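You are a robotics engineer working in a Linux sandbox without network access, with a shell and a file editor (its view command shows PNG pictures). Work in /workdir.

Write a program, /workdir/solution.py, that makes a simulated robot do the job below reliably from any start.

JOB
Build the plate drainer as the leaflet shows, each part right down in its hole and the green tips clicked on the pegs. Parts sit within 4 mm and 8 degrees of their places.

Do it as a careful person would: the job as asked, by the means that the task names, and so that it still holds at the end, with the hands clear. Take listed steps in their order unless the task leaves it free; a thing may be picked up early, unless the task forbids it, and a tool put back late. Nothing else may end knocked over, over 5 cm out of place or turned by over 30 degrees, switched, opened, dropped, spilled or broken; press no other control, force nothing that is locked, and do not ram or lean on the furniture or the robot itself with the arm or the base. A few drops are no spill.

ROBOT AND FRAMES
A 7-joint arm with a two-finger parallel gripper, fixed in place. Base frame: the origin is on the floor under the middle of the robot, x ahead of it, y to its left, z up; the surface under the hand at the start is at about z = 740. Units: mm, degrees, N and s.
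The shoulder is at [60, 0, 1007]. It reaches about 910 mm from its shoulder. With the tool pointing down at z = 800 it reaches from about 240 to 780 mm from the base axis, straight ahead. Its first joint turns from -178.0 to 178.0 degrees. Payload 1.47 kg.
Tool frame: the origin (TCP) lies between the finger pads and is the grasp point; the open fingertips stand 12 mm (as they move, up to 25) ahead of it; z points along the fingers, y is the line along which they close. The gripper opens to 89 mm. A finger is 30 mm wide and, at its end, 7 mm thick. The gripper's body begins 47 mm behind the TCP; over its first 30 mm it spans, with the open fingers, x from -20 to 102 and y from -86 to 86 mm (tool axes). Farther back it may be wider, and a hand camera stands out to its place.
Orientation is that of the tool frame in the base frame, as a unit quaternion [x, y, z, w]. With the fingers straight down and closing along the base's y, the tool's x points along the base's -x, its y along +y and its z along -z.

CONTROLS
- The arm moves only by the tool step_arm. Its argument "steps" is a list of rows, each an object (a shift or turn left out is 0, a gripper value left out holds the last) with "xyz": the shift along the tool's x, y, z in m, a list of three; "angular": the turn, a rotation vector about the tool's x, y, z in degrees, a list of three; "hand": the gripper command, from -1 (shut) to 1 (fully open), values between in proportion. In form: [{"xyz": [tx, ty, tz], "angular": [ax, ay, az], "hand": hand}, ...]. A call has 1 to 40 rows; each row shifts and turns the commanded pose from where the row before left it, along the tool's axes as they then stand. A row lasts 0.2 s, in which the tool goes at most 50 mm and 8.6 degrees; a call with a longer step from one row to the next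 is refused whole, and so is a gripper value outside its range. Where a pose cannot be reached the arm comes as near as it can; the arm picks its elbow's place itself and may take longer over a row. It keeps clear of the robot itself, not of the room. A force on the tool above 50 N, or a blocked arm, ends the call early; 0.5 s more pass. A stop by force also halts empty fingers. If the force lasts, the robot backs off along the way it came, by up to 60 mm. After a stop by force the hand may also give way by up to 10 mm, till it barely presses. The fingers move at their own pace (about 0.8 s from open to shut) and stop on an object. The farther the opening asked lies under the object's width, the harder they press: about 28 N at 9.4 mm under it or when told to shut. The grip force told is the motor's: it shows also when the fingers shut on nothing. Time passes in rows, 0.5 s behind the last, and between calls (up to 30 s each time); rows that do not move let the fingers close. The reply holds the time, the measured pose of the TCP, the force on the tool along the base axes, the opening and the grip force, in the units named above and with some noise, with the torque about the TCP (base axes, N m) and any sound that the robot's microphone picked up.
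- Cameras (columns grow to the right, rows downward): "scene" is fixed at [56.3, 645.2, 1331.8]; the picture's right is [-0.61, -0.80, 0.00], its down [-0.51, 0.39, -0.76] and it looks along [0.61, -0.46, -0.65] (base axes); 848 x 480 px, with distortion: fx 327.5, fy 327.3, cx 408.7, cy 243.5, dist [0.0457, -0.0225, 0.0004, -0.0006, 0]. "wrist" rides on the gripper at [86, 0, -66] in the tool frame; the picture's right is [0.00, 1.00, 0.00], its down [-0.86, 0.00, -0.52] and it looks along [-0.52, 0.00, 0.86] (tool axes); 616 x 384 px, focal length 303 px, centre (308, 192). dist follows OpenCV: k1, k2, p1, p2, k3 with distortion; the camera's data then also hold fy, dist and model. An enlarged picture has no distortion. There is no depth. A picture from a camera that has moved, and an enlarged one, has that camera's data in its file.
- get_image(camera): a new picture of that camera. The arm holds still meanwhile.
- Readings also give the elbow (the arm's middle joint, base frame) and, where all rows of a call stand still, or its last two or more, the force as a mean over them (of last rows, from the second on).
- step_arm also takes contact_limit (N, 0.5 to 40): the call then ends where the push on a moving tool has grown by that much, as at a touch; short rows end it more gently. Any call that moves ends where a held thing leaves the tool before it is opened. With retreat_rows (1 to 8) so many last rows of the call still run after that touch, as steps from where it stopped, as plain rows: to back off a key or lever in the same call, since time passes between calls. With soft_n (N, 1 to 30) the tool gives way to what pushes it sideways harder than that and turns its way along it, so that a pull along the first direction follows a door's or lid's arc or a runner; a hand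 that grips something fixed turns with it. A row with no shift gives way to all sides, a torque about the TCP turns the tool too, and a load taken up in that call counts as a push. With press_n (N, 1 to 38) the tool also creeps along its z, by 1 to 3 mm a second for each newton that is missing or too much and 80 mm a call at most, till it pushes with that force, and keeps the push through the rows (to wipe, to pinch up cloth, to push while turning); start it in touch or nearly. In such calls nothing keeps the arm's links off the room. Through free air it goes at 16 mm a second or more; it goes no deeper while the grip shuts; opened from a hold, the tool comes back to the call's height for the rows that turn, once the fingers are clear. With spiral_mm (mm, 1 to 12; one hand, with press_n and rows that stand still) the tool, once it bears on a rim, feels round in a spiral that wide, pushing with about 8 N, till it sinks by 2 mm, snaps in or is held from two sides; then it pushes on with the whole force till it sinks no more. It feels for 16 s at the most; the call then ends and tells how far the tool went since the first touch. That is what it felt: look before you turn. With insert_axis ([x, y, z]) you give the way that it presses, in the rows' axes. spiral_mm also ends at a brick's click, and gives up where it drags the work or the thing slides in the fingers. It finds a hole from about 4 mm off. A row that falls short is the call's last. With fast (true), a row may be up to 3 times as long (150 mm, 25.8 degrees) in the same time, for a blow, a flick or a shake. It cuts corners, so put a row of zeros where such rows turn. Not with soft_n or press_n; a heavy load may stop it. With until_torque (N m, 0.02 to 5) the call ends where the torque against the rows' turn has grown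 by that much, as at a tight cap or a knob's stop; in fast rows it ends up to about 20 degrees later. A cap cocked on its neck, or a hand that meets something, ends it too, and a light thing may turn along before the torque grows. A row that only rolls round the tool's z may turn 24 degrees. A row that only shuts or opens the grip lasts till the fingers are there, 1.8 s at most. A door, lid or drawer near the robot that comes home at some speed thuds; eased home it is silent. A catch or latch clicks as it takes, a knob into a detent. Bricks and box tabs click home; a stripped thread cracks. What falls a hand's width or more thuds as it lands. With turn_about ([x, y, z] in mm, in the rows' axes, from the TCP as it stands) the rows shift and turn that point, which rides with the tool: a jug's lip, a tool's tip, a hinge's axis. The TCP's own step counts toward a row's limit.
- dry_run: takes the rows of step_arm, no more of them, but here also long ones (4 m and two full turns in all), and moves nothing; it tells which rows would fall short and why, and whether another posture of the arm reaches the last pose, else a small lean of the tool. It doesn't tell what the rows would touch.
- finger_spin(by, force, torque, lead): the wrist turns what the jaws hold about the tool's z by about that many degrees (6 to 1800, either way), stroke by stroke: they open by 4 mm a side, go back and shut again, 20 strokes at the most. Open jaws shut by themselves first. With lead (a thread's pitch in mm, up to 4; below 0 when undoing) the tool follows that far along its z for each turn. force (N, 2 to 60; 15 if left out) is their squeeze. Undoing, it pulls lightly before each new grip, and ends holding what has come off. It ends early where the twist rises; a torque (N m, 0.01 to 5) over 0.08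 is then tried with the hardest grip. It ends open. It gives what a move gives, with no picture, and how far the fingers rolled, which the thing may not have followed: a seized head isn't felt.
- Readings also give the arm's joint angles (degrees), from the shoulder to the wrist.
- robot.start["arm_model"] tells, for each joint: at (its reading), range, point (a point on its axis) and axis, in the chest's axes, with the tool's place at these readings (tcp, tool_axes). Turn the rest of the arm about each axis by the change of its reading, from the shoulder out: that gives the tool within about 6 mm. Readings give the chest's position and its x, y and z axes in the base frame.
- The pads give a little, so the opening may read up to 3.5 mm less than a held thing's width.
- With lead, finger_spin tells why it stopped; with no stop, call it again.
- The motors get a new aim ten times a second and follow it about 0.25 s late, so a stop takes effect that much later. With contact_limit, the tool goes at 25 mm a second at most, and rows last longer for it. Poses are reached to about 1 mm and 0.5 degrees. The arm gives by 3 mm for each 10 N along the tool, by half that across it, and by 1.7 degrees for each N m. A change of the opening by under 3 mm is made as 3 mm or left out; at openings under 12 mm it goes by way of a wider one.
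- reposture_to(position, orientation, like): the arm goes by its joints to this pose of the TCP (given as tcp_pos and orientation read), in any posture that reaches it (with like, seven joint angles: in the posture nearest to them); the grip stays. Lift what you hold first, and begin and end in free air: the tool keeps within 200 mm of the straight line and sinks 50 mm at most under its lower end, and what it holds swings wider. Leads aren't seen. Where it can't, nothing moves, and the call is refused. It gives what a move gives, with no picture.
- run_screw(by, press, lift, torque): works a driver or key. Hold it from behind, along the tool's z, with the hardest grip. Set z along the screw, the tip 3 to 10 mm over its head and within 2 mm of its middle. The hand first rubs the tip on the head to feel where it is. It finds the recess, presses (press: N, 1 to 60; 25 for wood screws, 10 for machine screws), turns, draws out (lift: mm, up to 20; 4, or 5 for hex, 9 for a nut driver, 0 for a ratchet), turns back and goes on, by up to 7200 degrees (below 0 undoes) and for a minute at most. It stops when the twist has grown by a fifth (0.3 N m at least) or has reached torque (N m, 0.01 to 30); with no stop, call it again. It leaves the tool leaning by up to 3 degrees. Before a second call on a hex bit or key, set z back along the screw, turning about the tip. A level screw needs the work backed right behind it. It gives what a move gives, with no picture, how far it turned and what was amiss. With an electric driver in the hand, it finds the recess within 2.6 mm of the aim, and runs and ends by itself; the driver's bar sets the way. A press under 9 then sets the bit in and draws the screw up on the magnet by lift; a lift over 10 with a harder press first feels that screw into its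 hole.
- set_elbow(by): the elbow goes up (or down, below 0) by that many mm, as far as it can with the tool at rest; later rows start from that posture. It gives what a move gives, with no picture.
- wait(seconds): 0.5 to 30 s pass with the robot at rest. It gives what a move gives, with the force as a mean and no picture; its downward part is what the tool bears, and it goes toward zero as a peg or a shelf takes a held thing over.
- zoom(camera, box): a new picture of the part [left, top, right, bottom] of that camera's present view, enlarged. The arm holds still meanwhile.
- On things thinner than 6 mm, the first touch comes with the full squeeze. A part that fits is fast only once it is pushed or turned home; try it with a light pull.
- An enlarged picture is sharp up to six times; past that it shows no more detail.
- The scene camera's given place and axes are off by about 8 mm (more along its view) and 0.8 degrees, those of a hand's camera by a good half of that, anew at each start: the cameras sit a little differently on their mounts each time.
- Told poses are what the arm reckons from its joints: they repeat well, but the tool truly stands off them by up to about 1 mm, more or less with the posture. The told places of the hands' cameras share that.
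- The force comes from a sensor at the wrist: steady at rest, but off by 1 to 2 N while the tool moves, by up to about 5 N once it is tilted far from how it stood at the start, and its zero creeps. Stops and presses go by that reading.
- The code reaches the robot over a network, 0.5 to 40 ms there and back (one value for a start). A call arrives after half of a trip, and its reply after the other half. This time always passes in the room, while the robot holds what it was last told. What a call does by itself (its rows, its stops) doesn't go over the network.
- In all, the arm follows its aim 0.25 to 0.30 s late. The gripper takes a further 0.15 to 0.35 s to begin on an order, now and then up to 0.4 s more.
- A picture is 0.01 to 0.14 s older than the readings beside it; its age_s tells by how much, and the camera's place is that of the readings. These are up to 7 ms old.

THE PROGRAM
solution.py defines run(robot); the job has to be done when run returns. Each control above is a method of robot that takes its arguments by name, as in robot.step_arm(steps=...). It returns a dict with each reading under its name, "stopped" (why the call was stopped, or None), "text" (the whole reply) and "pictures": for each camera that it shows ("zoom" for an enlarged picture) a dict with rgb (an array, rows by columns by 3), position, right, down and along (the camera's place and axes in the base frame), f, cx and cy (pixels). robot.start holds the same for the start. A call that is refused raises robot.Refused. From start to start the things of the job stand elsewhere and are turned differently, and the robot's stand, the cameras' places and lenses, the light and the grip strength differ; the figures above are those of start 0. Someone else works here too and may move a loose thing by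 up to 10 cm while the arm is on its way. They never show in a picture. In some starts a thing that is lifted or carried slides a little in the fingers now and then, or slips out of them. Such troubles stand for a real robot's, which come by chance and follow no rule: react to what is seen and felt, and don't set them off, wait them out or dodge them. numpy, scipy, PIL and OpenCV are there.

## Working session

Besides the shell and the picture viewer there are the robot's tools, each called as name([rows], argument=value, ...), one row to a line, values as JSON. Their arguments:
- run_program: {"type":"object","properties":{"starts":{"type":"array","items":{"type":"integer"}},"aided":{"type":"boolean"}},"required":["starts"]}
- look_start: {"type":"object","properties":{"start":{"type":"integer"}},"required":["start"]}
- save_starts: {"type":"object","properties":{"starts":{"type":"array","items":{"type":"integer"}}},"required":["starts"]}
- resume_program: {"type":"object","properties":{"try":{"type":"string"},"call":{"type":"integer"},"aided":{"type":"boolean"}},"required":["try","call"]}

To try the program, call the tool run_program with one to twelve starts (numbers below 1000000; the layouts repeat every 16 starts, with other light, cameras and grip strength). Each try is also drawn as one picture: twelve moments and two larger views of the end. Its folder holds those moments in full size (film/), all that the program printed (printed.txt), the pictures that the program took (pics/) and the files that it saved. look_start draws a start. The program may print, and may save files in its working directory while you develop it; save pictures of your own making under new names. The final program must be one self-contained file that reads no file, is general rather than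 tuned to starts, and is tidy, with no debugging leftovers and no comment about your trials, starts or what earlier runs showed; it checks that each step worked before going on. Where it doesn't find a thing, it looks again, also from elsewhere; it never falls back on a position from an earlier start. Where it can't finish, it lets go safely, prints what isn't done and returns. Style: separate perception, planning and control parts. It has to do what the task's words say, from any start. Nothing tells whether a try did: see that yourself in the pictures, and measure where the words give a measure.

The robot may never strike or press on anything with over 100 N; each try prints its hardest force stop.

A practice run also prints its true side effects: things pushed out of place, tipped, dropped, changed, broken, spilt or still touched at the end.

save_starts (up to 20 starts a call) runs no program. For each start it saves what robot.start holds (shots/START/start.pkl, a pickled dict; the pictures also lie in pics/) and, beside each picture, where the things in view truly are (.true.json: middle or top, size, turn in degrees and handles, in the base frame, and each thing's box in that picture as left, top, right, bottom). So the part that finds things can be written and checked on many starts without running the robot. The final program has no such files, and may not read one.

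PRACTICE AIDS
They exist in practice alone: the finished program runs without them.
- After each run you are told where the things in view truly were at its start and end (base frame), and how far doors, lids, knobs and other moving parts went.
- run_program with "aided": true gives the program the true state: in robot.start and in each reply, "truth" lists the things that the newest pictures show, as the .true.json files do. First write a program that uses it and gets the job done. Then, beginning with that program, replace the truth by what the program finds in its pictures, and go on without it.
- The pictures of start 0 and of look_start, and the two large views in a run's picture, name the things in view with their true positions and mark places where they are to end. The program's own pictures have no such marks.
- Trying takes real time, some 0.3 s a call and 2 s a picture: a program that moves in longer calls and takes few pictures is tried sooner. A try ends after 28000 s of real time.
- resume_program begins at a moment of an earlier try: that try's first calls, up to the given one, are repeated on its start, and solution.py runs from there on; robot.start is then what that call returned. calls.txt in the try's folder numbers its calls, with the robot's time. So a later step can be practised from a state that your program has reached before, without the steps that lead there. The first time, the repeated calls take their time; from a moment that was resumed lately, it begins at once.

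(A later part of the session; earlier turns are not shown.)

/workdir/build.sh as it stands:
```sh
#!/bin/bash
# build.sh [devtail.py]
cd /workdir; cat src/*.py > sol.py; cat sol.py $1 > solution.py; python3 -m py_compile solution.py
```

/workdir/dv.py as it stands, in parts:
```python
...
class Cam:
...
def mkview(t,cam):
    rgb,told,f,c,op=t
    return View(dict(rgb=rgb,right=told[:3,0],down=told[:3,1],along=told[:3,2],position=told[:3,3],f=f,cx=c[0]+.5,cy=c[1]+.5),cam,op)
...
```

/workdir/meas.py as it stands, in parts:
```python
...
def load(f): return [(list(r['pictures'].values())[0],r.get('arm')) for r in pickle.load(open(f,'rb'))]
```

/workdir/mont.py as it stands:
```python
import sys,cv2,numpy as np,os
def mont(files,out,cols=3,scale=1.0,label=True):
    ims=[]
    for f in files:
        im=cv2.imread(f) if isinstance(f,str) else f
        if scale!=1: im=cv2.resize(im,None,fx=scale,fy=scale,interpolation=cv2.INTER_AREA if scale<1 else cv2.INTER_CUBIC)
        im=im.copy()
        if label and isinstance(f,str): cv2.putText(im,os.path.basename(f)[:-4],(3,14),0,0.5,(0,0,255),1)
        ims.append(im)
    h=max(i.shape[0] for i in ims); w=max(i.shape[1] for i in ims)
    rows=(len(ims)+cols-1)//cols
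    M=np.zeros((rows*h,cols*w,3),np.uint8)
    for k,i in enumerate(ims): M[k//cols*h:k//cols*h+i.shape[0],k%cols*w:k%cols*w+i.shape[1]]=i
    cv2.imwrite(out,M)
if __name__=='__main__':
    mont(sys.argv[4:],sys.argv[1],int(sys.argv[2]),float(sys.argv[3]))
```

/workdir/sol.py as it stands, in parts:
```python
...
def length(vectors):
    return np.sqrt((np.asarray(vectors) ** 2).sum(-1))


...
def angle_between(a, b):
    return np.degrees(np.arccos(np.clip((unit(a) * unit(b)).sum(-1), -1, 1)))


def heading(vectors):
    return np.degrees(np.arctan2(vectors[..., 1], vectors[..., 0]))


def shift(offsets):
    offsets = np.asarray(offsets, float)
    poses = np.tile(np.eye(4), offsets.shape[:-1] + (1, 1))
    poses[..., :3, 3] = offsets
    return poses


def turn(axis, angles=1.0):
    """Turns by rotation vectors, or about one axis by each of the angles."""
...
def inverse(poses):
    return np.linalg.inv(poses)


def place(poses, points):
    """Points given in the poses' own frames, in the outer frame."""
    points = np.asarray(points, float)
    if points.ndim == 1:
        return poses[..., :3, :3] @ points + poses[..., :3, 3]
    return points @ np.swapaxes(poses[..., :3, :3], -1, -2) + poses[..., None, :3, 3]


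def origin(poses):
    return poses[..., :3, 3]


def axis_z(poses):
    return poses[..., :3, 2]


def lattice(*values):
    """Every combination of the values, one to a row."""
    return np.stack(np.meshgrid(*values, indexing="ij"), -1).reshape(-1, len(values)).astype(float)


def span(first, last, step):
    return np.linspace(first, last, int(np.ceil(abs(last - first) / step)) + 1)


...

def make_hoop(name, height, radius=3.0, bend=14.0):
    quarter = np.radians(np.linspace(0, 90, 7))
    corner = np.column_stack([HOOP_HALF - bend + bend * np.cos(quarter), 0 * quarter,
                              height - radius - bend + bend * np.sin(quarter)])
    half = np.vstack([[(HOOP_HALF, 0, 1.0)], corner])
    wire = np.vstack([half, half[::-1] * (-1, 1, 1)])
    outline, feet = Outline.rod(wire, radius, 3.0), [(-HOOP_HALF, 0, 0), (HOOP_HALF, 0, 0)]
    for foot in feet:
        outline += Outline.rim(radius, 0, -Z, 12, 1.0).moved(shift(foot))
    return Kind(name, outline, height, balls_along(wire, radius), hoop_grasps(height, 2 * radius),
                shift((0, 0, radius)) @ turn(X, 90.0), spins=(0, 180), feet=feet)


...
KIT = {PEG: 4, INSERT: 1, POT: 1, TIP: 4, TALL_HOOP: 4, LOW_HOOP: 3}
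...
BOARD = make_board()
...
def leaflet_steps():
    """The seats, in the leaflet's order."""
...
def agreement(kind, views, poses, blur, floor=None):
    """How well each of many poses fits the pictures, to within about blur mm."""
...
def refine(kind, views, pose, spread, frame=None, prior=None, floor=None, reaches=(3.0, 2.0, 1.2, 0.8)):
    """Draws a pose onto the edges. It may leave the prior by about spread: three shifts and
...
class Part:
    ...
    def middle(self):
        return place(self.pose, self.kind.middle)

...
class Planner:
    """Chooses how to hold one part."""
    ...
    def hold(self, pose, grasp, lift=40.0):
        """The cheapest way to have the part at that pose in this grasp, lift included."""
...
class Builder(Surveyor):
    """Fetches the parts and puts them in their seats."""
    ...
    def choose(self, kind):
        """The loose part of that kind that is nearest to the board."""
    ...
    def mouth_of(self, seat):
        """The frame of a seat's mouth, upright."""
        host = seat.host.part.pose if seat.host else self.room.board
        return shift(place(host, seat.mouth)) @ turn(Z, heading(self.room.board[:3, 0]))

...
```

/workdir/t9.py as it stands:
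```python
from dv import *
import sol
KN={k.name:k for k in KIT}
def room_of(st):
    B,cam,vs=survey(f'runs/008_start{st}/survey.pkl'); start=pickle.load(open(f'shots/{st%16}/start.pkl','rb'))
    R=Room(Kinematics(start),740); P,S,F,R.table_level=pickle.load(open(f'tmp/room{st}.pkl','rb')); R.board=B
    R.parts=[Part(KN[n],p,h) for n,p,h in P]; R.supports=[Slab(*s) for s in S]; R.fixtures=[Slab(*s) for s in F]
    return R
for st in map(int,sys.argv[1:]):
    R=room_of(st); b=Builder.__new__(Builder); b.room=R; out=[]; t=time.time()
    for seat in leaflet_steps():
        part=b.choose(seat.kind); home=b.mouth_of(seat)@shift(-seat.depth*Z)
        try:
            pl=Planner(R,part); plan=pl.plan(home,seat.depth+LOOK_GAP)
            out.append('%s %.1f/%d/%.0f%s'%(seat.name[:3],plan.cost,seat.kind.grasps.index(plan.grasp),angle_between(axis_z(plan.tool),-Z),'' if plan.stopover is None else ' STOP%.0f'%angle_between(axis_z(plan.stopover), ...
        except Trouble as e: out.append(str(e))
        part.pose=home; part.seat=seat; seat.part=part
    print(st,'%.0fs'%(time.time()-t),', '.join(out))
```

```bash
cd /workdir && cat runs/011*/log.txt | cut -c1-220 | head -220
```

```text
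board [320.66 455.73 776.82] 45.05 cam [ 0.07 -1.57 -3.34] [-0.13  0.45 -0.02] {}
[('ins', 107, -322, 33, 0), ('pot', 26, -245, 21, 0), ('tip', -101, -247, -15, 1), ('tip', -112, -413, -15, 0), ('tip', -97, -358, -16, 0), ('tip', -148, -134, -18, 90)]
== peg 1 t 58.4 # 27
  plan 0.0 lean 0 twist -79 grasp 0 stop None cpu 0.3
  confirm q 0.93 moved [ 0.27  0.53 -0.09] tilt 0.2
  inhand q 0.88 foot [ 2.54 -0.82  0.53] rot [ 0.24  0.99 -0.  ] w 9.9
  mouth q 0.87 [ 0.33 -0.06 -0.13] tilt 0.0
  press 4 #43 from [[-0.3, -0.0, 2.2]] to [[-0.3, -0.4, -11.7]] F [-0.1, -0.1, 0.0] dt 1.9
  press 8 #44 from [[-0.3, -0.4, -11.7]] to [[1.0, 0.8, -18.4]] F [-0.7, -1.8, 8.1] dt 2.2
== peg 2 t 92.8 # 47
  plan 0.0 lean 0 twist -78 grasp 0 stop None cpu 0.3
  confirm q 0.92 moved [ 0.25  0.33 -0.04] tilt 0.1
  inhand q 0.94 foot [ 0.89 -0.54  0.46] rot [0.07 0.35 0.02] w 9.9
  mouth q 0.93 [ 0.38 -0.18 -0.12] tilt 0.0
  press 4 #63 from [[0.2, -0.6, 2.4]] to [[0.3, -0.5, -9.9]] F [-0.1, 0.0, 0.1] dt 2.0
  press 8 #64 from [[0.3, -0.5, -9.9]] to [[1.4, 0.2, -18.6]] F [-0.7, -1.2, 7.5] dt 2.3
== peg 3 t 127.0 # 67
  plan 0.0 lean 0 twist 100 grasp 0 stop None cpu 0.3
  confirm q 0.94 moved [ 0.5  -0.36 -0.04] tilt 0.1
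  inhand q 0.96 foot [ 1.46 -0.71  0.43] rot [-0.02  0.86 -0.06] w 9.6
  mouth q 0.93 [ 0.07  0.05 -0.28] tilt 0.0
  press 4 #83 from [[0.6, 0.4, 2.2]] to [[-0.1, 0.4, -10.5]] F [0.0, 0.0, 0.2] dt 2.0
  press 8 #84 from [[-0.1, 0.4, -10.5]] to [[0.8, 0.8, -18.7]] F [-0.8, -1.5, 7.6] dt 2.2
== peg 4 t 153.2 # 87
  plan 0.0 lean 0 twist -77 grasp 0 stop None cpu 0.3
  confirm q 0.94 moved [0.05 0.45 0.  ] tilt 0.1
  inhand q 0.96 foot [ 1.07 -0.7   0.11] rot [0.05 0.94 0.04] w 9.6
  mouth q 0.96 [ 0.15 -0.11  0.11] tilt 0.0
  press 4 #103 from [[-0.3, 1.0, 3.3]] to [[-0.1, 0.2, -9.6]] F [0.0, 0.0, -0.1] dt 1.9
  press 8 #104 from [[-0.1, 0.2, -9.6]] to [[0.9, 0.6, -18.9]] F [-1.0, -0.7, 7.7] dt 2.4
== tip 1 t 187.6 # 107
  inspect [-147.8 -133.9  -14.8] [-0. -0.  1.]
  plan 0.4 lean 0 twist 39 grasp 0 stop None cpu 0.3
  confirm q 1.00 moved [-0.22  0.01  0.06] tilt 0.5
  inhand q 0.74 foot [ 0.39 -0.79  0.22] rot [ 0.72 -1.39 -0.03] w 16.6
  mouth q 0.96 [-0.01 -0.49  0.  ] tilt 0.3
  press 4 #124 from [[0.2, 0.2, 2.7]] to [[0.8, -0.3, -3.6]] F [-0.2, -0.2, 3.8] dt 2.0
   #125 212.8 ['heard: snap'] [288.1, 593.4, 886.9] [0.2, -0.2, 18.1] 18.9
  press 22 #125 from [[0.8, -0.3, -3.6]] to [[5.3, 1.8, -17.3]] F [0.2, -0.2, 18.1] dt 2.5
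== tip 2 t 217.0 # 128
  plan 0.3 lean 1 twist 97 grasp 0 stop None cpu 0.2
  confirm q 1.00 moved [0.33 0.08 0.05] tilt 0.8
  inhand q 0.73 foot [-0.44 -0.52 -0.01] rot [ 1.07 -1.58 -0.02] w 16.3
  mouth q 0.93 [ 0.79 -0.83  0.02] tilt 0.4
  press 4 #142 from [[0.2, -0.5, 1.8]] to [[0.5, 0.1, -2.9]] F [-0.2, -0.4, 3.6] dt 1.9
   #143 239.7 ['heard: snap'] [345.3, 536.2, 887.8] [0.0, 0.0, 19.8] 18.2
  press 22 #143 from [[0.5, 0.1, -2.9]] to [[5.9, 1.0, -15.7]] F [0.0, 0.0, 19.8] dt 2.6
== tip 3 t 243.8 # 146
  plan 0.3 lean 0 twist 13 grasp 0 stop None cpu 0.2
  confirm q 0.99 moved [-0.07 -0.27  0.12] tilt 0.7
  inhand q 0.80 foot [ 1.23 -0.69 -0.24] rot [ 0.86 -0.32 -0.05] w 16.0
  mouth q 0.96 [ 1.36 -1.35  0.02] tilt 0.9
  press 4 #161 from [[0.3, -0.2, 3.2]] to [[1.2, -0.4, -3.2]] F [0.0, 0.0, 4.1] dt 1.9
   #162 268.9 ['heard: snap'] [403.6, 478.5, 887.9] [0.2, -0.5, 19.8] 18.2
  press 22 #162 from [[1.2, -0.4, -3.2]] to [[5.5, 0.3, -14.9]] F [0.2, -0.5, 19.8] dt 2.6
== tip 4 t 273.0 # 165
  plan 0.3 lean 0 twist -57 grasp 0 stop None cpu 0.3
  confirm q 0.99 moved [-0.03  0.5   0.27] tilt 0.7
  inhand q 0.49 foot [ 0.08 -0.76  0.02] rot [ 0.72 -1.05  0.  ] w 16.6
  mouth q 0.96 [ 0.34 -0.68  0.02] tilt 0.5
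  press 4 #179 from [[-0.5, 0.3, 3.0]] to [[0.4, 0.2, -3.1]] F [0.2, -0.1, 3.4] dt 2.0
   #180 300.4 ['heard: snap'] [458.2, 421.5, 887.0] [-0.3, -0.5, 18.8] 18.9
  press 22 #180 from [[0.4, 0.2, -3.1]] to [[4.1, 0.2, -16.8]] F [-0.3, -0.5, 18.8] dt 2.5
== hoop 1 t 304.5 # 183
  plan 0.0 lean 16 twist -38 grasp 1 stop None cpu 0.2
  confirm q 0.83 moved [-2.5   1.46 -0.06] tilt 7.0
  inhand q 0.87 foot [-0.4  -0.02 -0.2 ] rot [-0.25 -0.32  0.01] w 6.1
  mouth q 0.87 [0.54 0.22 0.03] tilt 0.0
  press 4 #198 from [[-0.2, 0.2, 2.3], [-0.2, 0.1, 2.0]] to [[-0.7, -0.0, -9.5], [-0.7, -0.2, -9.8]] F [0.1, -0.2, -0.4] dt 1.9
  press 8 #199 from [[-0.7, -0.0, -9.5], [-0.7, -0.2, -9.8]] to [[0.3, 1.6, -18.3], [0.3, 1.4, -18.6]] F [-1.0, -1.0, 7.2] dt 2.4
== hoop 2 t 331.8 # 202
  plan 0.2 lean 17 twist -42 grasp 1 stop None cpu 0.2
  confirm q 0.71 moved [-5.38  2.29  0.08] tilt 5.5
  inhand q 0.86 foot [ 1.83  4.85 -1.78] rot [-2.97  0.85  0.09] w 6.1
  mouth q 0.90 [ 0.52 -0.05  0.08] tilt 0.0
  press 4 #217 from [[0.6, -0.8, 2.7], [0.6, -0.5, 3.0]] to [[0.3, -0.3, 1.4], [0.3, -0.1, 1.4]] F [0.5, 0.8, 3.0] dt 2.0
  inhand q 0.90 foot [ 0.65 -0.05 -0.35] rot [-0.46  0.4  -0.01] w 6.1
  mouth q 0.86 [0.25 0.45 0.27] tilt 0.0
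  press 4 #224 from [[-0.4, -0.6, 2.6], [-0.4, -0.6, 2.2]] to [[-1.0, -0.2, -7.1], [-1.0, -0.2, -7.5]] F [0.2, 0.0, -0.1] dt 2.0
  press 8 #225 from [[-1.0, -0.2, -7.1], [-1.0, -0.2, -7.5]] to [[-0.1, 0.0, -18.3], [-0.1, 0.1, -18.8]] F [-0.5, -0.3, 6.7] dt 2.5
== hoop 3 t 364.5 # 228
  plan 0.2 lean 16 twist -44 grasp 1 stop None cpu 0.2
  confirm q 0.62 moved [-7.2   3.34  0.12] tilt 4.8
  inhand q 0.79 foot [-3.03  3.3  -1.51] rot [-2.17 -2.53 -0.07] w 6.1
  mouth q 0.81 [0.2  0.27 0.1 ] tilt 0.0
  press 4 #243 from [[0.0, -0.2, 2.7], [0.0, -0.4, 2.6]] to [[0.0, 0.1, 2.7], [0.0, -0.1, 2.4]] F [-0.3, -0.1, 3.5] dt 2.0
  inhand q 0.86 foot [ 2.93  2.04 -1.02] rot [-1.49  1.77 -0.24] w 6.1
  mouth q 0.79 [0.36 0.33 0.31] tilt 0.0
  press 4 #250 from [[-0.4, 0.1, 3.1], [-0.4, -0.1, 2.7]] to [[-0.3, 0.5, -1.1], [-0.3, 0.3, -1.5]] F [0.2, 0.4, 3.7] dt 2.0
  press 4 #254 from [[0.9, 0.2, 2.9], [0.9, 0.2, 3.3]] to [[1.0, 0.2, 0.4], [1.0, 0.2, 0.6]] F [0.5, 0.6, 3.3] dt 2.0
  press 4 #258 from [[-0.1, -0.0, 0.9], [-0.1, 0.0, 1.1]] to [[0.9, 0.3, -0.1], [0.9, 0.4, 0.1]] F [0.2, 0.6, 3.2] dt 2.0
  inhand q 0.88 foot [ 0.86  1.83 -0.72] rot [-0.97  0.13  0.11] w 6.1
  mouth q 0.72 [0.43 0.31 0.36] tilt 0.0
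  press 4 #265 from [[0.7, 0.7, 2.8], [0.7, 0.6, 2.8]] to [[-0.6, -0.1, -6.1], [-0.6, -0.2, -6.5]] F [-0.5, -0.3, 0.0] dt 2.0
  press 8 #266 from [[-0.6, -0.1, -6.1], [-0.6, -0.2, -6.5]] to [[0.7, 1.3, -18.7], [0.7, 1.5, -18.7]] F [-2.8, -2.5, 7.3] dt 2.5
== hoop 4 t 413.3 # 269
  plan 0.2 lean 18 twist -47 grasp 1 stop None cpu 0.2
  confirm q 0.63 moved [-7.24  3.59  0.02] tilt 1.9
  inhand q 0.87 foot [ 3.08 11.42 -4.51] rot [-6.9   0.17  0.05] w 6.1
  mouth q 0.79 [ 0.28 -0.12  0.1 ] tilt 0.0
  press 4 #284 from [[0.8, 0.1, 2.5], [0.8, 0.1, 2.7]] to [[-0.1, 0.3, -7.7], [-0.1, 0.3, -7.8]] F [-0.3, -0.3, 0.0] dt 2.0
  press 8 #285 from [[-0.1, 0.3, -7.7], [-0.1, 0.3, -7.8]] to [[2.0, 0.6, -18.4], [2.0, 0.5, -18.0]] F [-1.0, -1.4, 8.5] dt 2.5
== hoop 5 t 439.3 # 288
  plan 1.0 lean 20 twist 144 grasp 1 stop None cpu 0.5
  confirm q 0.79 moved [-1.89  0.1  -0.25] tilt 1.3
  inhand q 0.91 foot [-4.3  -3.19  0.63] rot [ 2.24 -2.14  0.12] w 6.1
  mouth q 0.75 [0.1  0.13 0.23] tilt 0.0
  press 4 #303 from [[-0.4, 0.7, 2.3], [-0.4, 0.5, 2.4]] to [[-0.6, -0.2, -9.7], [-0.6, -0.3, -9.6]] F [0.1, 0.3, -0.4] dt 2.0
  press 8 #304 from [[-0.6, -0.2, -9.7], [-0.6, -0.3, -9.6]] to [[0.8, 0.5, -19.0], [0.8, 0.6, -18.9]] F [-1.5, -1.5, 7.6] dt 2.3
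== hoop 6 t 475.0 # 307
  plan 0.5 lean 20 twist -40 grasp 1 stop None cpu 0.2
  confirm q 0.86 moved [ 0.27  0.3  -0.14] tilt 0.6
  inhand q 0.88 foot [-2.21 -0.6   0.06] rot [ 0.02 -1.71  0.12] w 6.1
  mouth q 0.76 [0.2  0.14 0.23] tilt 0.0
  press 4 #322 from [[-0.2, 0.1, 2.1], [-0.2, -0.3, 1.9]] to [[-0.7, 0.3, -6.2], [-0.7, -0.1, -6.6]] F [-1.1, -0.3, -0.3] dt 1.9
  press 8 #323 from [[-0.7, 0.3, -6.2], [-0.7, -0.1, -6.6]] to [[0.6, 0.8, -19.1], [0.6, 0.2, -19.2]] F [-2.1, -1.6, 7.0] dt 2.6
== hoop 7 t 502.9 # 326
  plan 0.1 lean 20 twist -46 grasp 1 stop None cpu 0.2
  confirm q 0.85 moved [ 0.44  0.16 -0.19] tilt 1.5
  inhand q 0.88 foot [-2.98 -1.03  0.08] rot [ 0.66 -2.34  0.21] w 6.1
  mouth q 0.72 [ 0.25 -0.04  0.29] tilt 0.0
  press 4 #341 from [[0.0, -0.2, 2.8], [0.0, -0.2, 2.9]] to [[-1.1, 0.1, -8.0], [-1.1, 0.1, -8.2]] F [-0.8, -0.5, -0.2] dt 2.0
  press 8 #342 from [[-1.1, 0.1, -8.0], [-1.1, 0.1, -8.2]] to [[0.3, -0.1, -19.6], [0.3, -0.2, -19.6]] F [-2.6, -2.3, 8.9] dt 2.4
== pot t 531.1 # 345
  plan 0.0 lean 0 twist 103 grasp 0 stop None cpu 0.2
  confirm q 0.92 moved [ 0.54  0.52 -0.23] tilt 0.1
  inhand q 0.96 foot [-1.71 -1.1  -0.27] rot [0.43 0.05 0.54] w 57.6
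  mouth q 0.45 [-0.04  0.03  0.04] tilt 0.0
  press 4 #360 from [[-0.3, -0.1, 2.4]] to [[-0.2, -0.0, -9.4]] F [-0.4, 0.5, -0.7] dt 1.9
  press 8 #361 from [[-0.2, -0.0, -9.4]] to [[1.1, 0.1, -18.5]] F [-1.7, -1.4, 7.3] dt 2.4
== insert t 561.4 # 364
  plan 0.0 lean 0 twist -72 grasp 0 stop None cpu 0.3
  confirm q 0.64 moved [0.05 0.42 0.18] tilt 0.6
  inhand q 0.73 foot [ 0.95  0.31 -1.84] rot [ 0.04  0.56 -0.  ] w 15.7
  mouth q 0.49 [ 0.05 -0.19  0.02] tilt 0.3
  press 4 #378 from [[0.2, 0.5, 3.3]] to [[0.0, 0.8, -9.6]] F [-0.1, 0.1, 0.1] dt 2.0
  press 4 #380 from [[0.5, 0.5, -87.1]] to [[1.0, 0.4, -88.7]] F [-0.5, 0.1, 4.0] dt 2.0
```

```bash
cd /workdir && python3 mont.py tmp/m.png 2 0.7 runs/011_start7/o017_hoop1_pick0.jpg runs/011_start7/o019_hoop2_pick0.jpg runs/011_start7/o022_hoop3_pick0.jpg runs/011_start7/o026_hoop4_pick0.jpg
```

```text
(no output)
```

View /workdir/tmp/m.png

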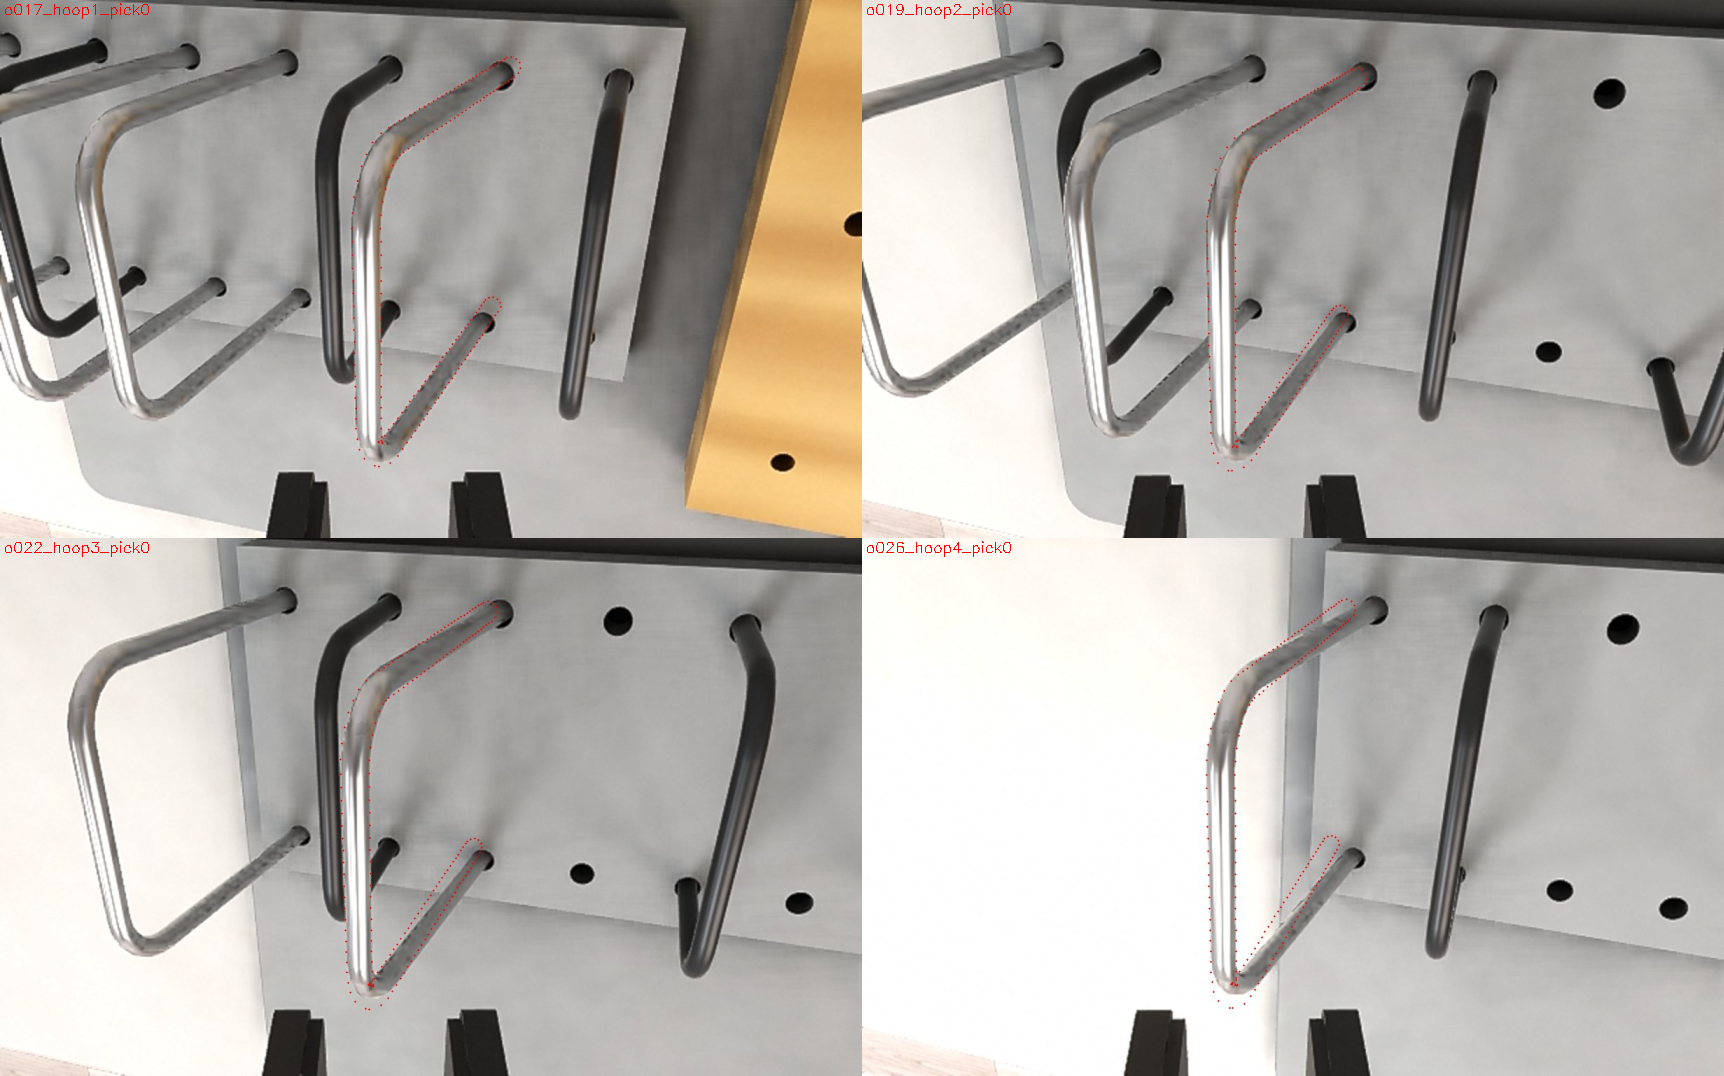

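```bash
cd /workdir && cat > t10.py <<'E'
import pickle,sys
import numpy as np
tr=pickle.load(open(sys.argv[1]+'/trace.pkl','rb'))
a,b=int(sys.argv[2]),int(sys.argv[3])
for n,seat,k,r in tr:
    if a<=n<=b:
        rows=k.get('steps',[]); s=np.sum([x.get('xyz',[0,0,0]) for x in rows],0)*1000 if rows else None
        print(n,seat,len(rows),None if s is None else s.round(1),{a:(np.round(b,2).tolist()) for a,b in k.items() if a!='steps'},[x['hand'] for x in rows if 'hand' in x],'->',r['t'],r['tcp_pos'],np.round(r['orientation'],3),r['wrist_force'],r['torque'],r['width'])
E
python3 t10.py runs/011_start7 122 129; python3 t10.py runs/011_start7 141 146; python3 - <<'E'
import pickle
tr=pickle.load(open('/workdir/runs/011_start7/trace.pkl','rb'))
for n,seat,k,r in tr:
    if n in(125,126): print(r['text']); print(r.keys())
E
```

```text
122 tip 1 1 [-0.3 -0.2  5.3] {} [] -> 207.6 [285.7, 588.5, 909.6] [ 0.131  0.991  0.008 -0.01 ] [0.3, -0.7, 0.2] [0.09, 0.05, 0.0] 18.9
123 tip 1 1 [-0.1  0.1  2.6] {} [] -> 208.3 [285.7, 589.1, 906.9] [ 0.131  0.991  0.008 -0.01 ] [0.1, -0.2, 0.0] [0.03, 0.02, 0.0] 18.9
124 tip 1 7 [0 0 0] {'press_n': 4.0, 'insert_axis': [-0.02, -0.01, 1.0]} [] -> 210.3 [286.5, 589.1, 900.6] [ 0.131  0.991  0.01  -0.01 ] [-0.2, -0.2, 3.8] [0.04, -0.02, 0.01] 18.9
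125 tip 1 10 [0 0 0] {'press_n': 22.0, 'insert_axis': [-0.02, -0.01, 1.0]} [] -> 212.8 [288.1, 593.4, 886.9] [ 0.131  0.991  0.016 -0.01 ] [0.2, -0.2, 18.1] [-0.03, 0.07, 0.01] 18.9
126 tip 1 1 [-1.   5.  -5.4] {} [] -> 213.6 [289.7, 595.5, 887.0] [ 0.131  0.991  0.022 -0.009] [-0.4, -0.8, 13.0] [-0.09, 0.04, 0.0] 18.9
127 tip 1 1 [0 0 0] {} [-0.18918918918918914] -> 215.6 [289.9, 594.9, 887.6] [ 0.131  0.991  0.021 -0.01 ] [0.1, -0.2, -0.2] [0.03, 0.01, 0.01] 35.8
128 tip 1 4 [  0.   0. -70.] {} [] -> 217.0 [289.5, 591.0, 945.2] [ 0.131  0.991  0.017 -0.012] [0.1, 0.1, 0.0] [-0.01, 0.01, 0.0] 35.8
129 tip 2 1 [0 0 0] {} [-0.18918918918918914] -> 218.0 [289.4, 591.0, 946.4] [ 0.131  0.991  0.017 -0.012] [-0.1, -0.2, -0.1] [0.03, -0.01, 0.0] 35.8
141 tip 2 1 [0.  0.  2.6] {} [] -> 235.2 [342.7, 531.6, 905.3] [ 0.129  0.992  0.01  -0.012] [-0.2, -0.4, 0.2] [0.06, -0.04, 0.0] 18.2
142 tip 2 7 [0 0 0] {'press_n': 4.0, 'insert_axis': [-0.03, -0.02, 1.0]} [] -> 237.1 [342.5, 532.2, 900.6] [ 0.129  0.992  0.011 -0.012] [-0.2, -0.4, 3.6] [0.07, -0.04, -0.01] 18.2
143 tip 2 10 [0 0 0] {'press_n': 22.0, 'insert_axis': [-0.03, -0.02, 1.0]} [] -> 239.7 [345.3, 536.2, 887.8] [ 0.129  0.991  0.02  -0.008] [0.0, 0.0, 19.8] [-0.1, 0.0, 0.01] 18.2
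144 tip 2 1 [-1.5  5.2 -5.9] {} [] -> 240.4 [346.2, 538.4, 888.0] [ 0.128  0.991  0.024 -0.007] [-0.6, -1.0, 12.6] [-0.05, 0.03, 0.0] 18.2
145 tip 2 1 [0 0 0] {} [-0.18918918918918914] -> 242.4 [346.0, 537.7, 888.3] [ 0.128  0.991  0.023 -0.007] [-0.2, -0.2, 0.0] [0.03, -0.03, 0.0] 35.5
146 tip 2 4 [  0.   0. -70.] {} [] -> 243.8 [345.3, 533.2, 947.4] [ 0.128  0.991  0.023 -0.007] [-0.1, -0.3, -0.2] [0.05, -0.02, 0.0] 35.5
t: 212.8
tcp_pos: [288.1, 593.4, 886.9]
orientation: [0.131, 0.991, 0.016, -0.01]
wrist_force: [0.2, -0.2, 18.1]
mean force: [-0.1, -0.17, 14.4]
torque: [-0.03, 0.07, 0.01]
width: 18.9
gripper_force: 27.5
joint angles: [73.6, 35.6, -7.0, 81.2, 6.4, 62.0, -100.0]
elbow: [126.0, 202.0, 1215.1]
joints allow a turn about the tool's z of: [300.0, -80.0]
chest position: [-0.0, -0.3, 1007.0]
chest axes: [[1.0, 0.0, 0.0002], [0.0, 1.0, 0.0004], [-0.0002, -0.0004, 1.0]]
heard: snap
dict_keys(['stopped', 'text', 't', 'tcp_pos', 'orientation', 'wrist_force', 'mean force', 'torque', 'width', 'gripper_force', 'joint angles', 'elbow', "joints allow a turn about the tool's z of", 'chest position', 'chest axes', 'heard'])
t: 213.6
tcp_pos: [289.7, 595.5, 887.0]
orientation: [0.131, 0.991, 0.022, -0.009]
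wrist_force: [-0.4, -0.8, 13.0]
torque: [-0.09, 0.04, 0.0]
width: 18.9
gripper_force: 28.1
joint angles: [73.3, 35.6, -6.6, 81.3, 6.3, 61.3, -99.9]
elbow: [126.9, 202.0, 1215.0]
joints allow a turn about the tool's z of: [300.0, -80.0]
chest position: [0.1, -0.2, 1007.0]
chest axes: [[1.0, 0.0, 0.0001], [0.0, 1.0, 0.0003], [-0.0001, -0.0003, 1.0]]
dict_keys(['stopped', 'text', 't', 'tcp_pos', 'orientation', 'wrist_force', 'torque', 'width', 'gripper_force', 'joint angles', 'elbow', "joints allow a turn about the tool's z of", 'chest position', 'chest axes'])
```

```bash
cd /workdir && sed -n 120,128p runs/011_start7/calls.txt | cut -c1-150; cat > solution.py <<'E'
import numpy as np
def run(robot):
    def show(tag,r): print(tag,r['t'],r['tcp_pos'],np.round(r['orientation'],4)[[0,2,3]],r['wrist_force'],r['torque'],r.get('heard'),r['joint angles'])
    show('start',robot.start)
    for f in (4,7,10,13,16,19,22):
        show('press %d'%f,robot.step_arm(steps=[{}]*8,press_n=f,insert_axis=[-0.02,-0.01,1.0]))
    show('still',robot.step_arm(steps=[{}]*3))
    show('still',robot.step_arm(steps=[{}]*3))
    for i in range(5):
        show('up',robot.step_arm(steps=[{'xyz':[0.00004,0.00002,-0.002]},{},{}]))
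    show('open',robot.step_arm(steps=[{'hand':-0.2}]))
E
```

```text
120 205.9 s zoom
121 206.8 s step_arm
122 207.6 s step_arm
123 208.3 s step_arm
124 210.3 s step_arm
125 212.8 s step_arm
126 213.6 s step_arm
127 215.6 s step_arm
128 217.0 s step_arm
```

resume_program(try="011_start7", call=123)

```text
start 7: the program ran to its end; ended at 233 s after 15 calls; force stops 0; side effects: none; picture: runs/012_start7/film.png
truly, at the start (base frame, mm): tall plate hoop middle [22.0, 741.0, 804.0], turned -45.0 degrees; tall plate hoop middle [69.0, 695.0, 804.0], turned -45.0 degrees; tall plate hoop middle [92.0, 671.0, 804.0], turned -45.0 degrees; tall plate hoop middle [139.0, 625.0, 804.0], turned -45.0 degrees; low saucer hoop middle [48.0, 716.0, 788.0], turned -45.0 degrees; low saucer hoop middle [118.0, 646.0, 788.0], turned -45.0 degrees; low saucer hoop middle [165.0, 599.0, 788.0], turned -45.0 degrees; glass peg middle [442.0, 258.0, 807.0], turned -45.0 degrees; glass peg middle [482.0, 218.0, 807.0], turned -45.0 degrees; glass peg middle [521.0, 179.0, 807.0], turned -45.0 degrees; glass peg middle [561.0, 139.0, 807.0], turned -45.0 degrees; cutlery pot middle [514.0, 302.0, 797.0], turned -38.0 degrees; pot drain insert middle [625.0, 304.0, 809.0], turned 119.0 degrees; peg tip middle [312.0, 257.0, 761.0], turned 86.0 degrees; peg tip middle [425.0, 210.0, 761.0], turned -124.0 degrees; peg tip middle [507.0, 135.0, 761.0], turned -102.0 degrees
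truly, at the end (base frame, mm): tall plate hoop middle [21.0, 742.0, 804.0], turned -45.0 degrees; tall plate hoop middle [68.0, 696.0, 804.0], turned -45.0 degrees; tall plate hoop middle [91.0, 672.0, 804.0], turned -45.0 degrees; tall plate hoop middle [138.0, 626.0, 804.0], turned -45.0 degrees; low saucer hoop middle [48.0, 716.0, 788.0], turned -45.0 degrees; low saucer hoop middle [118.0, 646.0, 788.0], turned -45.0 degrees; low saucer hoop middle [165.0, 599.0, 788.0], turned -45.0 degrees; glass peg middle [285.0, 590.0, 816.0], turned 172.0 degrees; glass peg middle [342.0, 533.0, 815.0], turned 172.0 degrees; glass peg middle [398.0, 476.0, 815.0], turned -16.0 degrees; glass peg middle [455.0, 420.0, 815.0], turned 166.0 degrees; cutlery pot middle [514.0, 302.0, 797.0], turned -38.0 degrees; pot drain insert middle [625.0, 304.0, 809.0], turned 119.0 degrees; peg tip middle [285.0, 590.0, 871.0], turned 174.0 degrees; peg tip middle [425.0, 210.0, 761.0], turned -124.0 degrees; peg tip middle [507.0, 135.0, 761.0], turned -102.0 degrees
start 208.3 [285.9, 588.9, 907.0] [ 0.131  0.009 -0.01 ] [0.1, -0.2, 0.0] [0.03, 0.02, 0.0] None [74.2, 34.2, -7.7, 79.8, 6.3, 65.7, -99.8]
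press 4 210.5 [286.3, 589.0, 900.9] [ 0.131  0.01  -0.01 ] [-0.1, -0.3, 3.8] [0.06, -0.01, 0.0] None [74.1, 34.4, -7.5, 80.7, 6.3, 64.5, -99.8]
press 7 212.6 [286.3, 590.1, 897.7] [ 0.131  0.01  -0.012] [0.4, -0.2, 6.0] [0.02, 0.06, 0.0] None [73.9, 34.8, -7.3, 80.5, 6.4, 64.3, -99.9]
press 10 214.8 [286.9, 590.5, 896.6] [ 0.131  0.012 -0.011] [-0.1, -0.3, 9.7] [0.03, 0.0, 0.01] None [73.8, 34.8, -7.3, 80.6, 6.4, 63.9, -99.9]
press 13 216.9 [286.5, 591.3, 895.7] [ 0.131  0.014 -0.01 ] [0.0, -0.5, 12.8] [0.02, -0.02, 0.01] None [73.8, 34.9, -7.2, 80.8, 6.4, 63.5, -99.9]
press 16 219.1 [287.6, 592.4, 891.1] [ 0.131  0.016 -0.01 ] [0.3, -0.4, 15.9] [0.0, 0.04, 0.01] snap [73.7, 35.2, -7.1, 81.1, 6.3, 62.6, -99.9]
press 19 221.3 [287.7, 593.1, 890.1] [ 0.131  0.017 -0.01 ] [0.1, -0.1, 18.4] [0.02, 0.0, 0.0] None [73.6, 35.2, -7.0, 81.3, 6.4, 62.2, -99.9]
press 22 223.4 [287.6, 593.1, 881.0] [ 0.131  0.017 -0.01 ] [0.2, -0.3, 18.1] [0.01, 0.06, 0.0] None [73.5, 35.8, -6.9, 81.8, 6.4, 61.2, -99.9]
still 224.6 [287.6, 593.2, 881.0] [ 0.131  0.017 -0.01 ] [0.2, -0.3, 17.8] [0.03, 0.05, 0.0] None [73.5, 35.8, -6.8, 81.8, 6.4, 61.2, -100.0]
still 225.7 [287.6, 593.2, 881.0] [ 0.131  0.017 -0.01 ] [0.3, -0.3, 17.8] [0.05, 0.06, 0.01] None [73.5, 35.8, -6.8, 81.8, 6.4, 61.2, -100.0]
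up 226.9 [287.9, 591.8, 881.3] [ 0.131  0.015 -0.009] [0.2, 0.2, 15.2] [0.02, 0.01, 0.01] None [73.3, 35.6, -6.6, 82.0, 6.0, 61.3, -99.7]
up 228.0 [287.4, 591.7, 881.3] [ 0.131  0.014 -0.009] [0.3, -0.1, 13.1] [0.03, 0.0, 0.01] None [73.4, 35.7, -6.6, 81.8, 5.9, 61.5, -99.6]
up 229.2 [287.9, 591.0, 881.1] [ 0.131  0.013 -0.01 ] [0.2, 0.2, 11.2] [0.0, 0.02, 0.01] None [73.3, 35.7, -6.5, 81.7, 6.0, 61.8, -99.7]
up 230.3 [287.5, 590.5, 881.5] [ 0.132  0.011 -0.01 ] [-0.1, 0.1, 8.9] [0.02, -0.05, 0.01] None [73.3, 35.6, -6.5, 81.8, 5.9, 61.9, -99.6]
up 231.5 [287.5, 590.3, 881.6] [ 0.131  0.01  -0.01 ] [-0.3, 0.0, 7.7] [-0.01, -0.04, 0.0] None [73.2, 35.7, -6.5, 81.7, 5.9, 62.1, -99.6]
open 233.1 [287.2, 590.6, 881.8] [ 0.131  0.01  -0.01 ] [0.0, -0.4, 0.1] [0.06, 0.01, 0.0] None [73.2, 35.7, -6.4, 81.6, 5.8, 62.2, -99.5]
```

```bash
cd /workdir && cat > solution.py <<'E'
import numpy as np
def run(robot):
    def show(tag,r): print(tag,r['t'],r['tcp_pos'],np.round(r['orientation'],4)[[0,2,3]],r['wrist_force'],r.get('heard'))
    show('start',robot.start)
    for f in (4,12,17):
        show('press %d'%f,robot.step_arm(steps=[{}]*8,press_n=f,insert_axis=[-0.02,-0.01,1.0]))
    for f in (2,2,1):
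        show('press %d'%f,robot.step_arm(steps=[{}]*6,press_n=f,insert_axis=[-0.02,-0.01,1.0]))
    show('open',robot.step_arm(steps=[{'hand':-0.2}]))
    show('up',robot.step_arm(steps=[{'xyz':[0.0004,0.0002,-0.02]}]))
    show('up',robot.step_arm(steps=[{'xyz':[0.0004,0.0002,-0.02]}]))
    show('shut',robot.step_arm(steps=[{'hand':-1}]))
    for f in (3,10,20,2,1):
        show('press %d'%f,robot.step_arm(steps=[{}]*(14 if f==3 else 8),press_n=f,insert_axis=[-0.02,-0.01,1.0]))
    show('up',robot.step_arm(steps=[{'xyz':[0.0004,0.0002,-0.02]}]))
E
```

```text
(no output)
```

resume_program(try="011_start7", call=123)

```text
start 7: the program ran to its end; ended at 238 s after 16 calls; force stops 0; side effects: none; picture: runs/013_start7/film.png
truly, at the start (base frame, mm): tall plate hoop middle [22.0, 741.0, 804.0], turned -45.0 degrees; tall plate hoop middle [69.0, 695.0, 804.0], turned -45.0 degrees; tall plate hoop middle [92.0, 671.0, 804.0], turned -45.0 degrees; tall plate hoop middle [139.0, 625.0, 804.0], turned -45.0 degrees; low saucer hoop middle [48.0, 716.0, 788.0], turned -45.0 degrees; low saucer hoop middle [118.0, 646.0, 788.0], turned -45.0 degrees; low saucer hoop middle [165.0, 599.0, 788.0], turned -45.0 degrees; glass peg middle [442.0, 258.0, 807.0], turned -45.0 degrees; glass peg middle [482.0, 218.0, 807.0], turned -45.0 degrees; glass peg middle [521.0, 179.0, 807.0], turned -45.0 degrees; glass peg middle [561.0, 139.0, 807.0], turned -45.0 degrees; cutlery pot middle [514.0, 302.0, 797.0], turned -38.0 degrees; pot drain insert middle [625.0, 304.0, 809.0], turned 119.0 degrees; peg tip middle [312.0, 257.0, 761.0], turned 86.0 degrees; peg tip middle [425.0, 210.0, 761.0], turned -124.0 degrees; peg tip middle [507.0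, 135.0, 761.0], turned -102.0 degrees
truly, at the end (base frame, mm): tall plate hoop middle [21.0, 742.0, 804.0], turned -45.0 degrees; tall plate hoop middle [68.0, 696.0, 804.0], turned -45.0 degrees; tall plate hoop middle [91.0, 672.0, 804.0], turned -45.0 degrees; tall plate hoop middle [138.0, 626.0, 804.0], turned -45.0 degrees; low saucer hoop middle [48.0, 716.0, 788.0], turned -45.0 degrees; low saucer hoop middle [118.0, 646.0, 788.0], turned -45.0 degrees; glass peg middle [285.0, 589.0, 815.0], turned 165.0 degrees; glass peg middle [342.0, 533.0, 815.0], turned 172.0 degrees; glass peg middle [398.0, 476.0, 815.0], turned -16.0 degrees; glass peg middle [455.0, 420.0, 815.0], turned 166.0 degrees; cutlery pot middle [514.0, 302.0, 797.0], turned -38.0 degrees; pot drain insert middle [625.0, 304.0, 809.0], turned 119.0 degrees; peg tip middle [285.0, 589.0, 871.0], turned 167.0 degrees; peg tip middle [425.0, 210.0, 761.0], turned -124.0 degrees; peg tip middle [507.0, 135.0, 761.0], turned -102.0 degrees; peg tip middle [535.0, 86.0, 761.0], turned -167.0 degrees
start 208.3 [285.9, 588.9, 907.0] [ 0.131  0.009 -0.01 ] [0.1, -0.2, 0.0] None
press 4 210.5 [286.3, 589.0, 900.9] [ 0.131  0.01  -0.01 ] [-0.1, -0.3, 3.8] None
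press 12 212.6 [287.5, 591.2, 896.0] [ 0.131  0.013 -0.011] [0.2, -0.3, 11.5] None
press 17 214.8 [288.0, 592.1, 891.3] [ 0.131  0.016 -0.01 ] [-0.3, -0.5, 16.1] snap
press 2 216.5 [286.6, 589.0, 891.8] [ 0.131  0.009 -0.012] [0.0, 0.3, 2.4] None
press 2 218.3 [286.0, 588.3, 891.8] [ 0.131  0.008 -0.011] [0.4, -0.1, 2.3] None
press 1 220.1 [286.0, 588.3, 891.9] [ 0.131  0.007 -0.012] [-0.1, -0.2, 0.5] None
open 221.2 [286.0, 588.3, 891.9] [ 0.131  0.007 -0.012] [-0.1, 0.1, -0.1] None
up 221.9 [286.6, 588.3, 911.0] [ 0.131  0.006 -0.012] [0.3, -0.2, 0.1] None
up 223.5 [286.3, 588.6, 930.5] [ 0.131  0.007 -0.012] [0.1, -0.3, 0.1] None
shut 225.0 [286.3, 588.5, 930.5] [ 0.131  0.007 -0.012] [-0.1, -0.4, 0.2] None
press 3 228.4 [285.8, 588.4, 908.7] [ 0.131  0.006 -0.012] [-0.2, -0.3, 0.4] None
press 10 230.5 [286.6, 590.1, 906.0] [ 0.13   0.011 -0.011] [-0.2, -0.6, 9.5] None
press 20 232.7 [287.3, 592.9, 905.5] [ 0.13   0.017 -0.009] [0.2, -0.2, 19.6] None
press 2 234.8 [285.8, 588.7, 906.2] [ 0.131  0.007 -0.012] [0.2, -0.3, 2.5] None
press 1 237.0 [285.8, 588.7, 906.3] [ 0.131  0.007 -0.012] [0.0, -0.2, 0.6] None
up 237.7 [285.8, 588.5, 925.7] [ 0.131  0.005 -0.013] [-0.1, -0.2, -0.5] None
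```

```bash
cd /workdir
cat > t11.py <<'E'
from dv import *
import sol
KN={k.name:k for k in KIT}; KN['board']=BOARD
def load(p):
    d=pickle.load(open(p,'rb')); cam=Cam(d['error'],d['white']); d['vs']=[mkview(t,cam) for t in d['views']]; return d
if __name__=='__main__':
  for p in sorted(glob.glob('runs/011_start7/o*hoop*_pick.pkl')):
    d=load(p); kind=KN[d['items'][0][0]]; p0=d['prior']; out=[]
    for bend in (12,14,16,18,20):
        k=make_hoop(kind.name,kind.height,bend=bend)
        frame=p0@shift(8*Z)
        g=lattice(span(-4,4,2),span(-4,4,2),span(-9,9,1.5))
        guesses=shift(np.c_[g[:,:2],0*g[:,0]])@frame@turn(X,g[:,2])@inverse(frame)@p0
        floor=p0[2,3]+16
        pose=guesses[agreement(k,d['vs'],guesses,1.5,floor).argmax()]
        f=refine(k,d['vs'],pose,(2,2,0.5,4,0.7,1),frame,floor=floor)
        out.append('%.2f'%f.quality)
        if bend==16: o=(origin(f.pose)-origin(p0),angle_between(axis_z(f.pose),Z),angle_between(axis_z(p0),Z))
    print(p[-22:],out,o)
E
python3 t11.py
```

```text
t7/o017_hoop1_pick.pkl ['0.79', '0.86', '0.89', '0.76', '0.75'] (array([ 0.34, -0.95,  0.04]), np.float64(7.555559227582517), np.float64(3.839302918319832))
t7/o019_hoop2_pick.pkl ['0.77', '0.84', '0.86', '0.87', '0.79'] (array([ 1.4 , -1.3 , -0.06]), np.float64(8.379313585724514), np.float64(3.2386584040353483))
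t7/o022_hoop3_pick.pkl ['0.82', '0.86', '0.91', '0.91', '0.82'] (array([-0.24, -1.21,  0.17]), np.float64(8.84709259649777), np.float64(3.651217523506934))
t7/o026_hoop4_pick.pkl ['0.81', '0.86', '0.90', '0.88', '0.82'] (array([ 3.04, -3.04, -0.01]), np.float64(8.613359353521489), np.float64(1.8633598352624168))
t7/o028_hoop5_pick.pkl ['0.75', '0.78', '0.84', '0.82', '0.79'] (array([-0.94,  0.27, -0.29]), np.float64(0.5062065652862043), np.float64(0.7872394762186954))
t7/o030_hoop6_pick.pkl ['0.81', '0.84', '0.88', '0.89', '0.85'] (array([ 0.09,  0.36, -0.24]), np.float64(0.14201758946444062), np.float64(0.26780145698777047))
t7/o032_hoop7_pick.pkl ['0.82', '0.85', '0.87', '0.88', '0.84'] (array([-0.39,  0.2 , -0.2 ]), np.float64(0.42190981860967974), np.float64(0.536241199764499))
```

```bash
cd /workdir && sed -i 's/radius=3.0, bend=14.0/radius=3.0, bend=16.5/' src/20_kit.py && ./build.sh dev_tail.py && cat > t12.py <<'E'
from dv import *
import sol
exec(open('t9.py').read().split('for st in')[0])
st=int(sys.argv[1]); name=sys.argv[2]
R=room_of(st); b=Builder.__new__(Builder); b.room=R
inb=lambda p:place(inverse(R.board),p).round()
print('board',origin(R.board),heading(R.board[:3,0]),'shoulder',inb(R.kinematics.shoulder))
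for seat in leaflet_steps():
    part=b.choose(seat.kind); home=b.mouth_of(seat)@shift(-seat.depth*Z)
    if seat.name.startswith(name):
        print(seat.name,inb(part.middle),axis_z(inverse(R.board)@part.pose),length(part.middle[:2]-R.kinematics.shoulder[:2]))
        pl=Planner(R,part)
        print(' pick',[(i,round(pl.hold(part.pose,g).cost,1)) for i,g in enumerate(part.kind.grasps) if np.isfinite(pl.hold(part.pose,g).cost)])
        print(' home',[(i,round(pl.hold(home,g,seat.depth+24).cost,1)) for i,g in enumerate(part.kind.grasps) if np.isfinite(pl.hold(home,g,seat.depth+24).cost)])
    part.pose=home; part.seat=seat; seat.part=part
E
python3 t12.py 1 "hoop 5" | sed 's/np.float64//g'; python3 t12.py 2 "hoop 5"| sed 's/np.float64//g'; python3 t12.py 0 tip| sed 's/np.float64//g'
```

```text
board [288.14 491.21 775.46] 44.932095116302584 shoulder [-509. -187.  231.]
hoop 5 [-10. 213.  12.] [ 0.   -0.01  1.  ] 638.7493589127672
 pick [(4, (0.0)), (5, (0.6)), (11, (0.0)), (12, (0.0))]
 home [(1, (0.1)), (6, (0.5)), (7, (0.7)), (13, (2.0)), (14, (1.4)), (15, (0.4)), (19, (1.9)), (23, (1.4)), (27, (2.6))]
board [286.33 491.41 777.45] 44.912593515411565 shoulder [-507. -188.  230.]
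hoop 5 [-10. 212.  11.] [-0.01 -0.01  1.  ] 637.9970850796715
 pick [(4, (0.0)), (5, (0.6)), (11, (0.0)), (12, (0.0))]
 home [(1, (0.1)), (6, (0.5)), (7, (0.7)), (13, (2.0)), (14, (1.4)), (15, (0.3)), (19, (1.9)), (23, (1.4)), (27, (2.6))]
board [500.63 145.56 776.26] 0.01740074952525974 shoulder [-441. -145.  231.]
tip 1 [-198. -212.  -25.] [-0.02 -0.01  1.  ] 251.4703621552784
 pick [(7, (1.8)), (10, (4.1)), (13, (0.8))]
 home [(0, (0.0)), (1, (0.0)), (2, (0.0)), (3, (0.0)), (4, (0.0)), (5, (0.0)), (6, (0.0)), (7, (0.0)), (8, (0.0)), (9, (0.0)), (10, (0.0)), (11, (0.0)), (12, (0.4)), (13, (0.0)), (14, (0.0)), (15, (0.0)), (16, (0.0)), (17, (0.9)), (18, (1.1)), (20, (2.7)), (22, (4.1))]
tip 2 [-196. -308.  -26.] [0.02 0.   1.  ] 293.66977320382284
 pick []
 home [(0, (0.0)), (1, (0.0)), (2, (0.0)), (3, (0.0)), (4, (0.0)), (5, (0.0)), (6, (0.0)), (7, (0.0)), (8, (0.0)), (9, (0.0)), (10, (0.0)), (11, (0.0)), (12, (0.6)), (13, (0.0)), (14, (0.0)), (15, (0.0)), (16, (0.0)), (17, (0.8)), (18, (1.9)), (20, (2.8)), (22, (3.6))]
tip 3 [-132. -372.  -15.] [-0.    0.01  1.  ] 382.59217631402123
 pick [(0, (0.3)), (1, (0.7)), (2, (0.8)), (3, (0.3)), (4, (0.3)), (7, (0.5)), (10, (0.5)), (13, (0.7)), (16, (1.7))]
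 home [(0, (0.0)), (1, (0.0)), (2, (0.0)), (3, (0.0)), (4, (0.0)), (5, (0.0)), (6, (0.0)), (7, (0.0)), (8, (0.0)), (9, (0.0)), (10, (0.0)), (11, (0.0)), (12, (0.6)), (13, (0.0)), (14, (0.0)), (15, (0.0)), (16, (0.0)), (17, (1.1)), (18, (2.3)), (20, (3.3)), (22, (4.1))]
tip 4 [-204. -425.  -27.] [-1.   -0.04  0.01] 366.07297997266596
 pick [(11, (3.7)), (14, (4.0)), (17, (2.5)), (18, (1.7)), (19, (1.6)), (20, (1.6)), (21, (0.8)), (22, (1.6)), (23, (0.8)), (24, (2.3)), (25, (0.8)), (26, (2.6)), (28, (2.8))]
 home [(0, (0.0)), (1, (0.0)), (2, (0.0)), (3, (0.0)), (4, (0.0)), (5, (0.0)), (6, (0.0)), (7, (0.0)), (8, (0.0)), (9, (0.0)), (10, (0.0)), (11, (0.0)), (12, (0.7)), (13, (0.0)), (14, (0.0)), (15, (0.0)), (16, (0.0)), (17, (0.0)), (18, (1.1)), (19, (0.0)), (20, (1.2)), (22, (2.7))]
```

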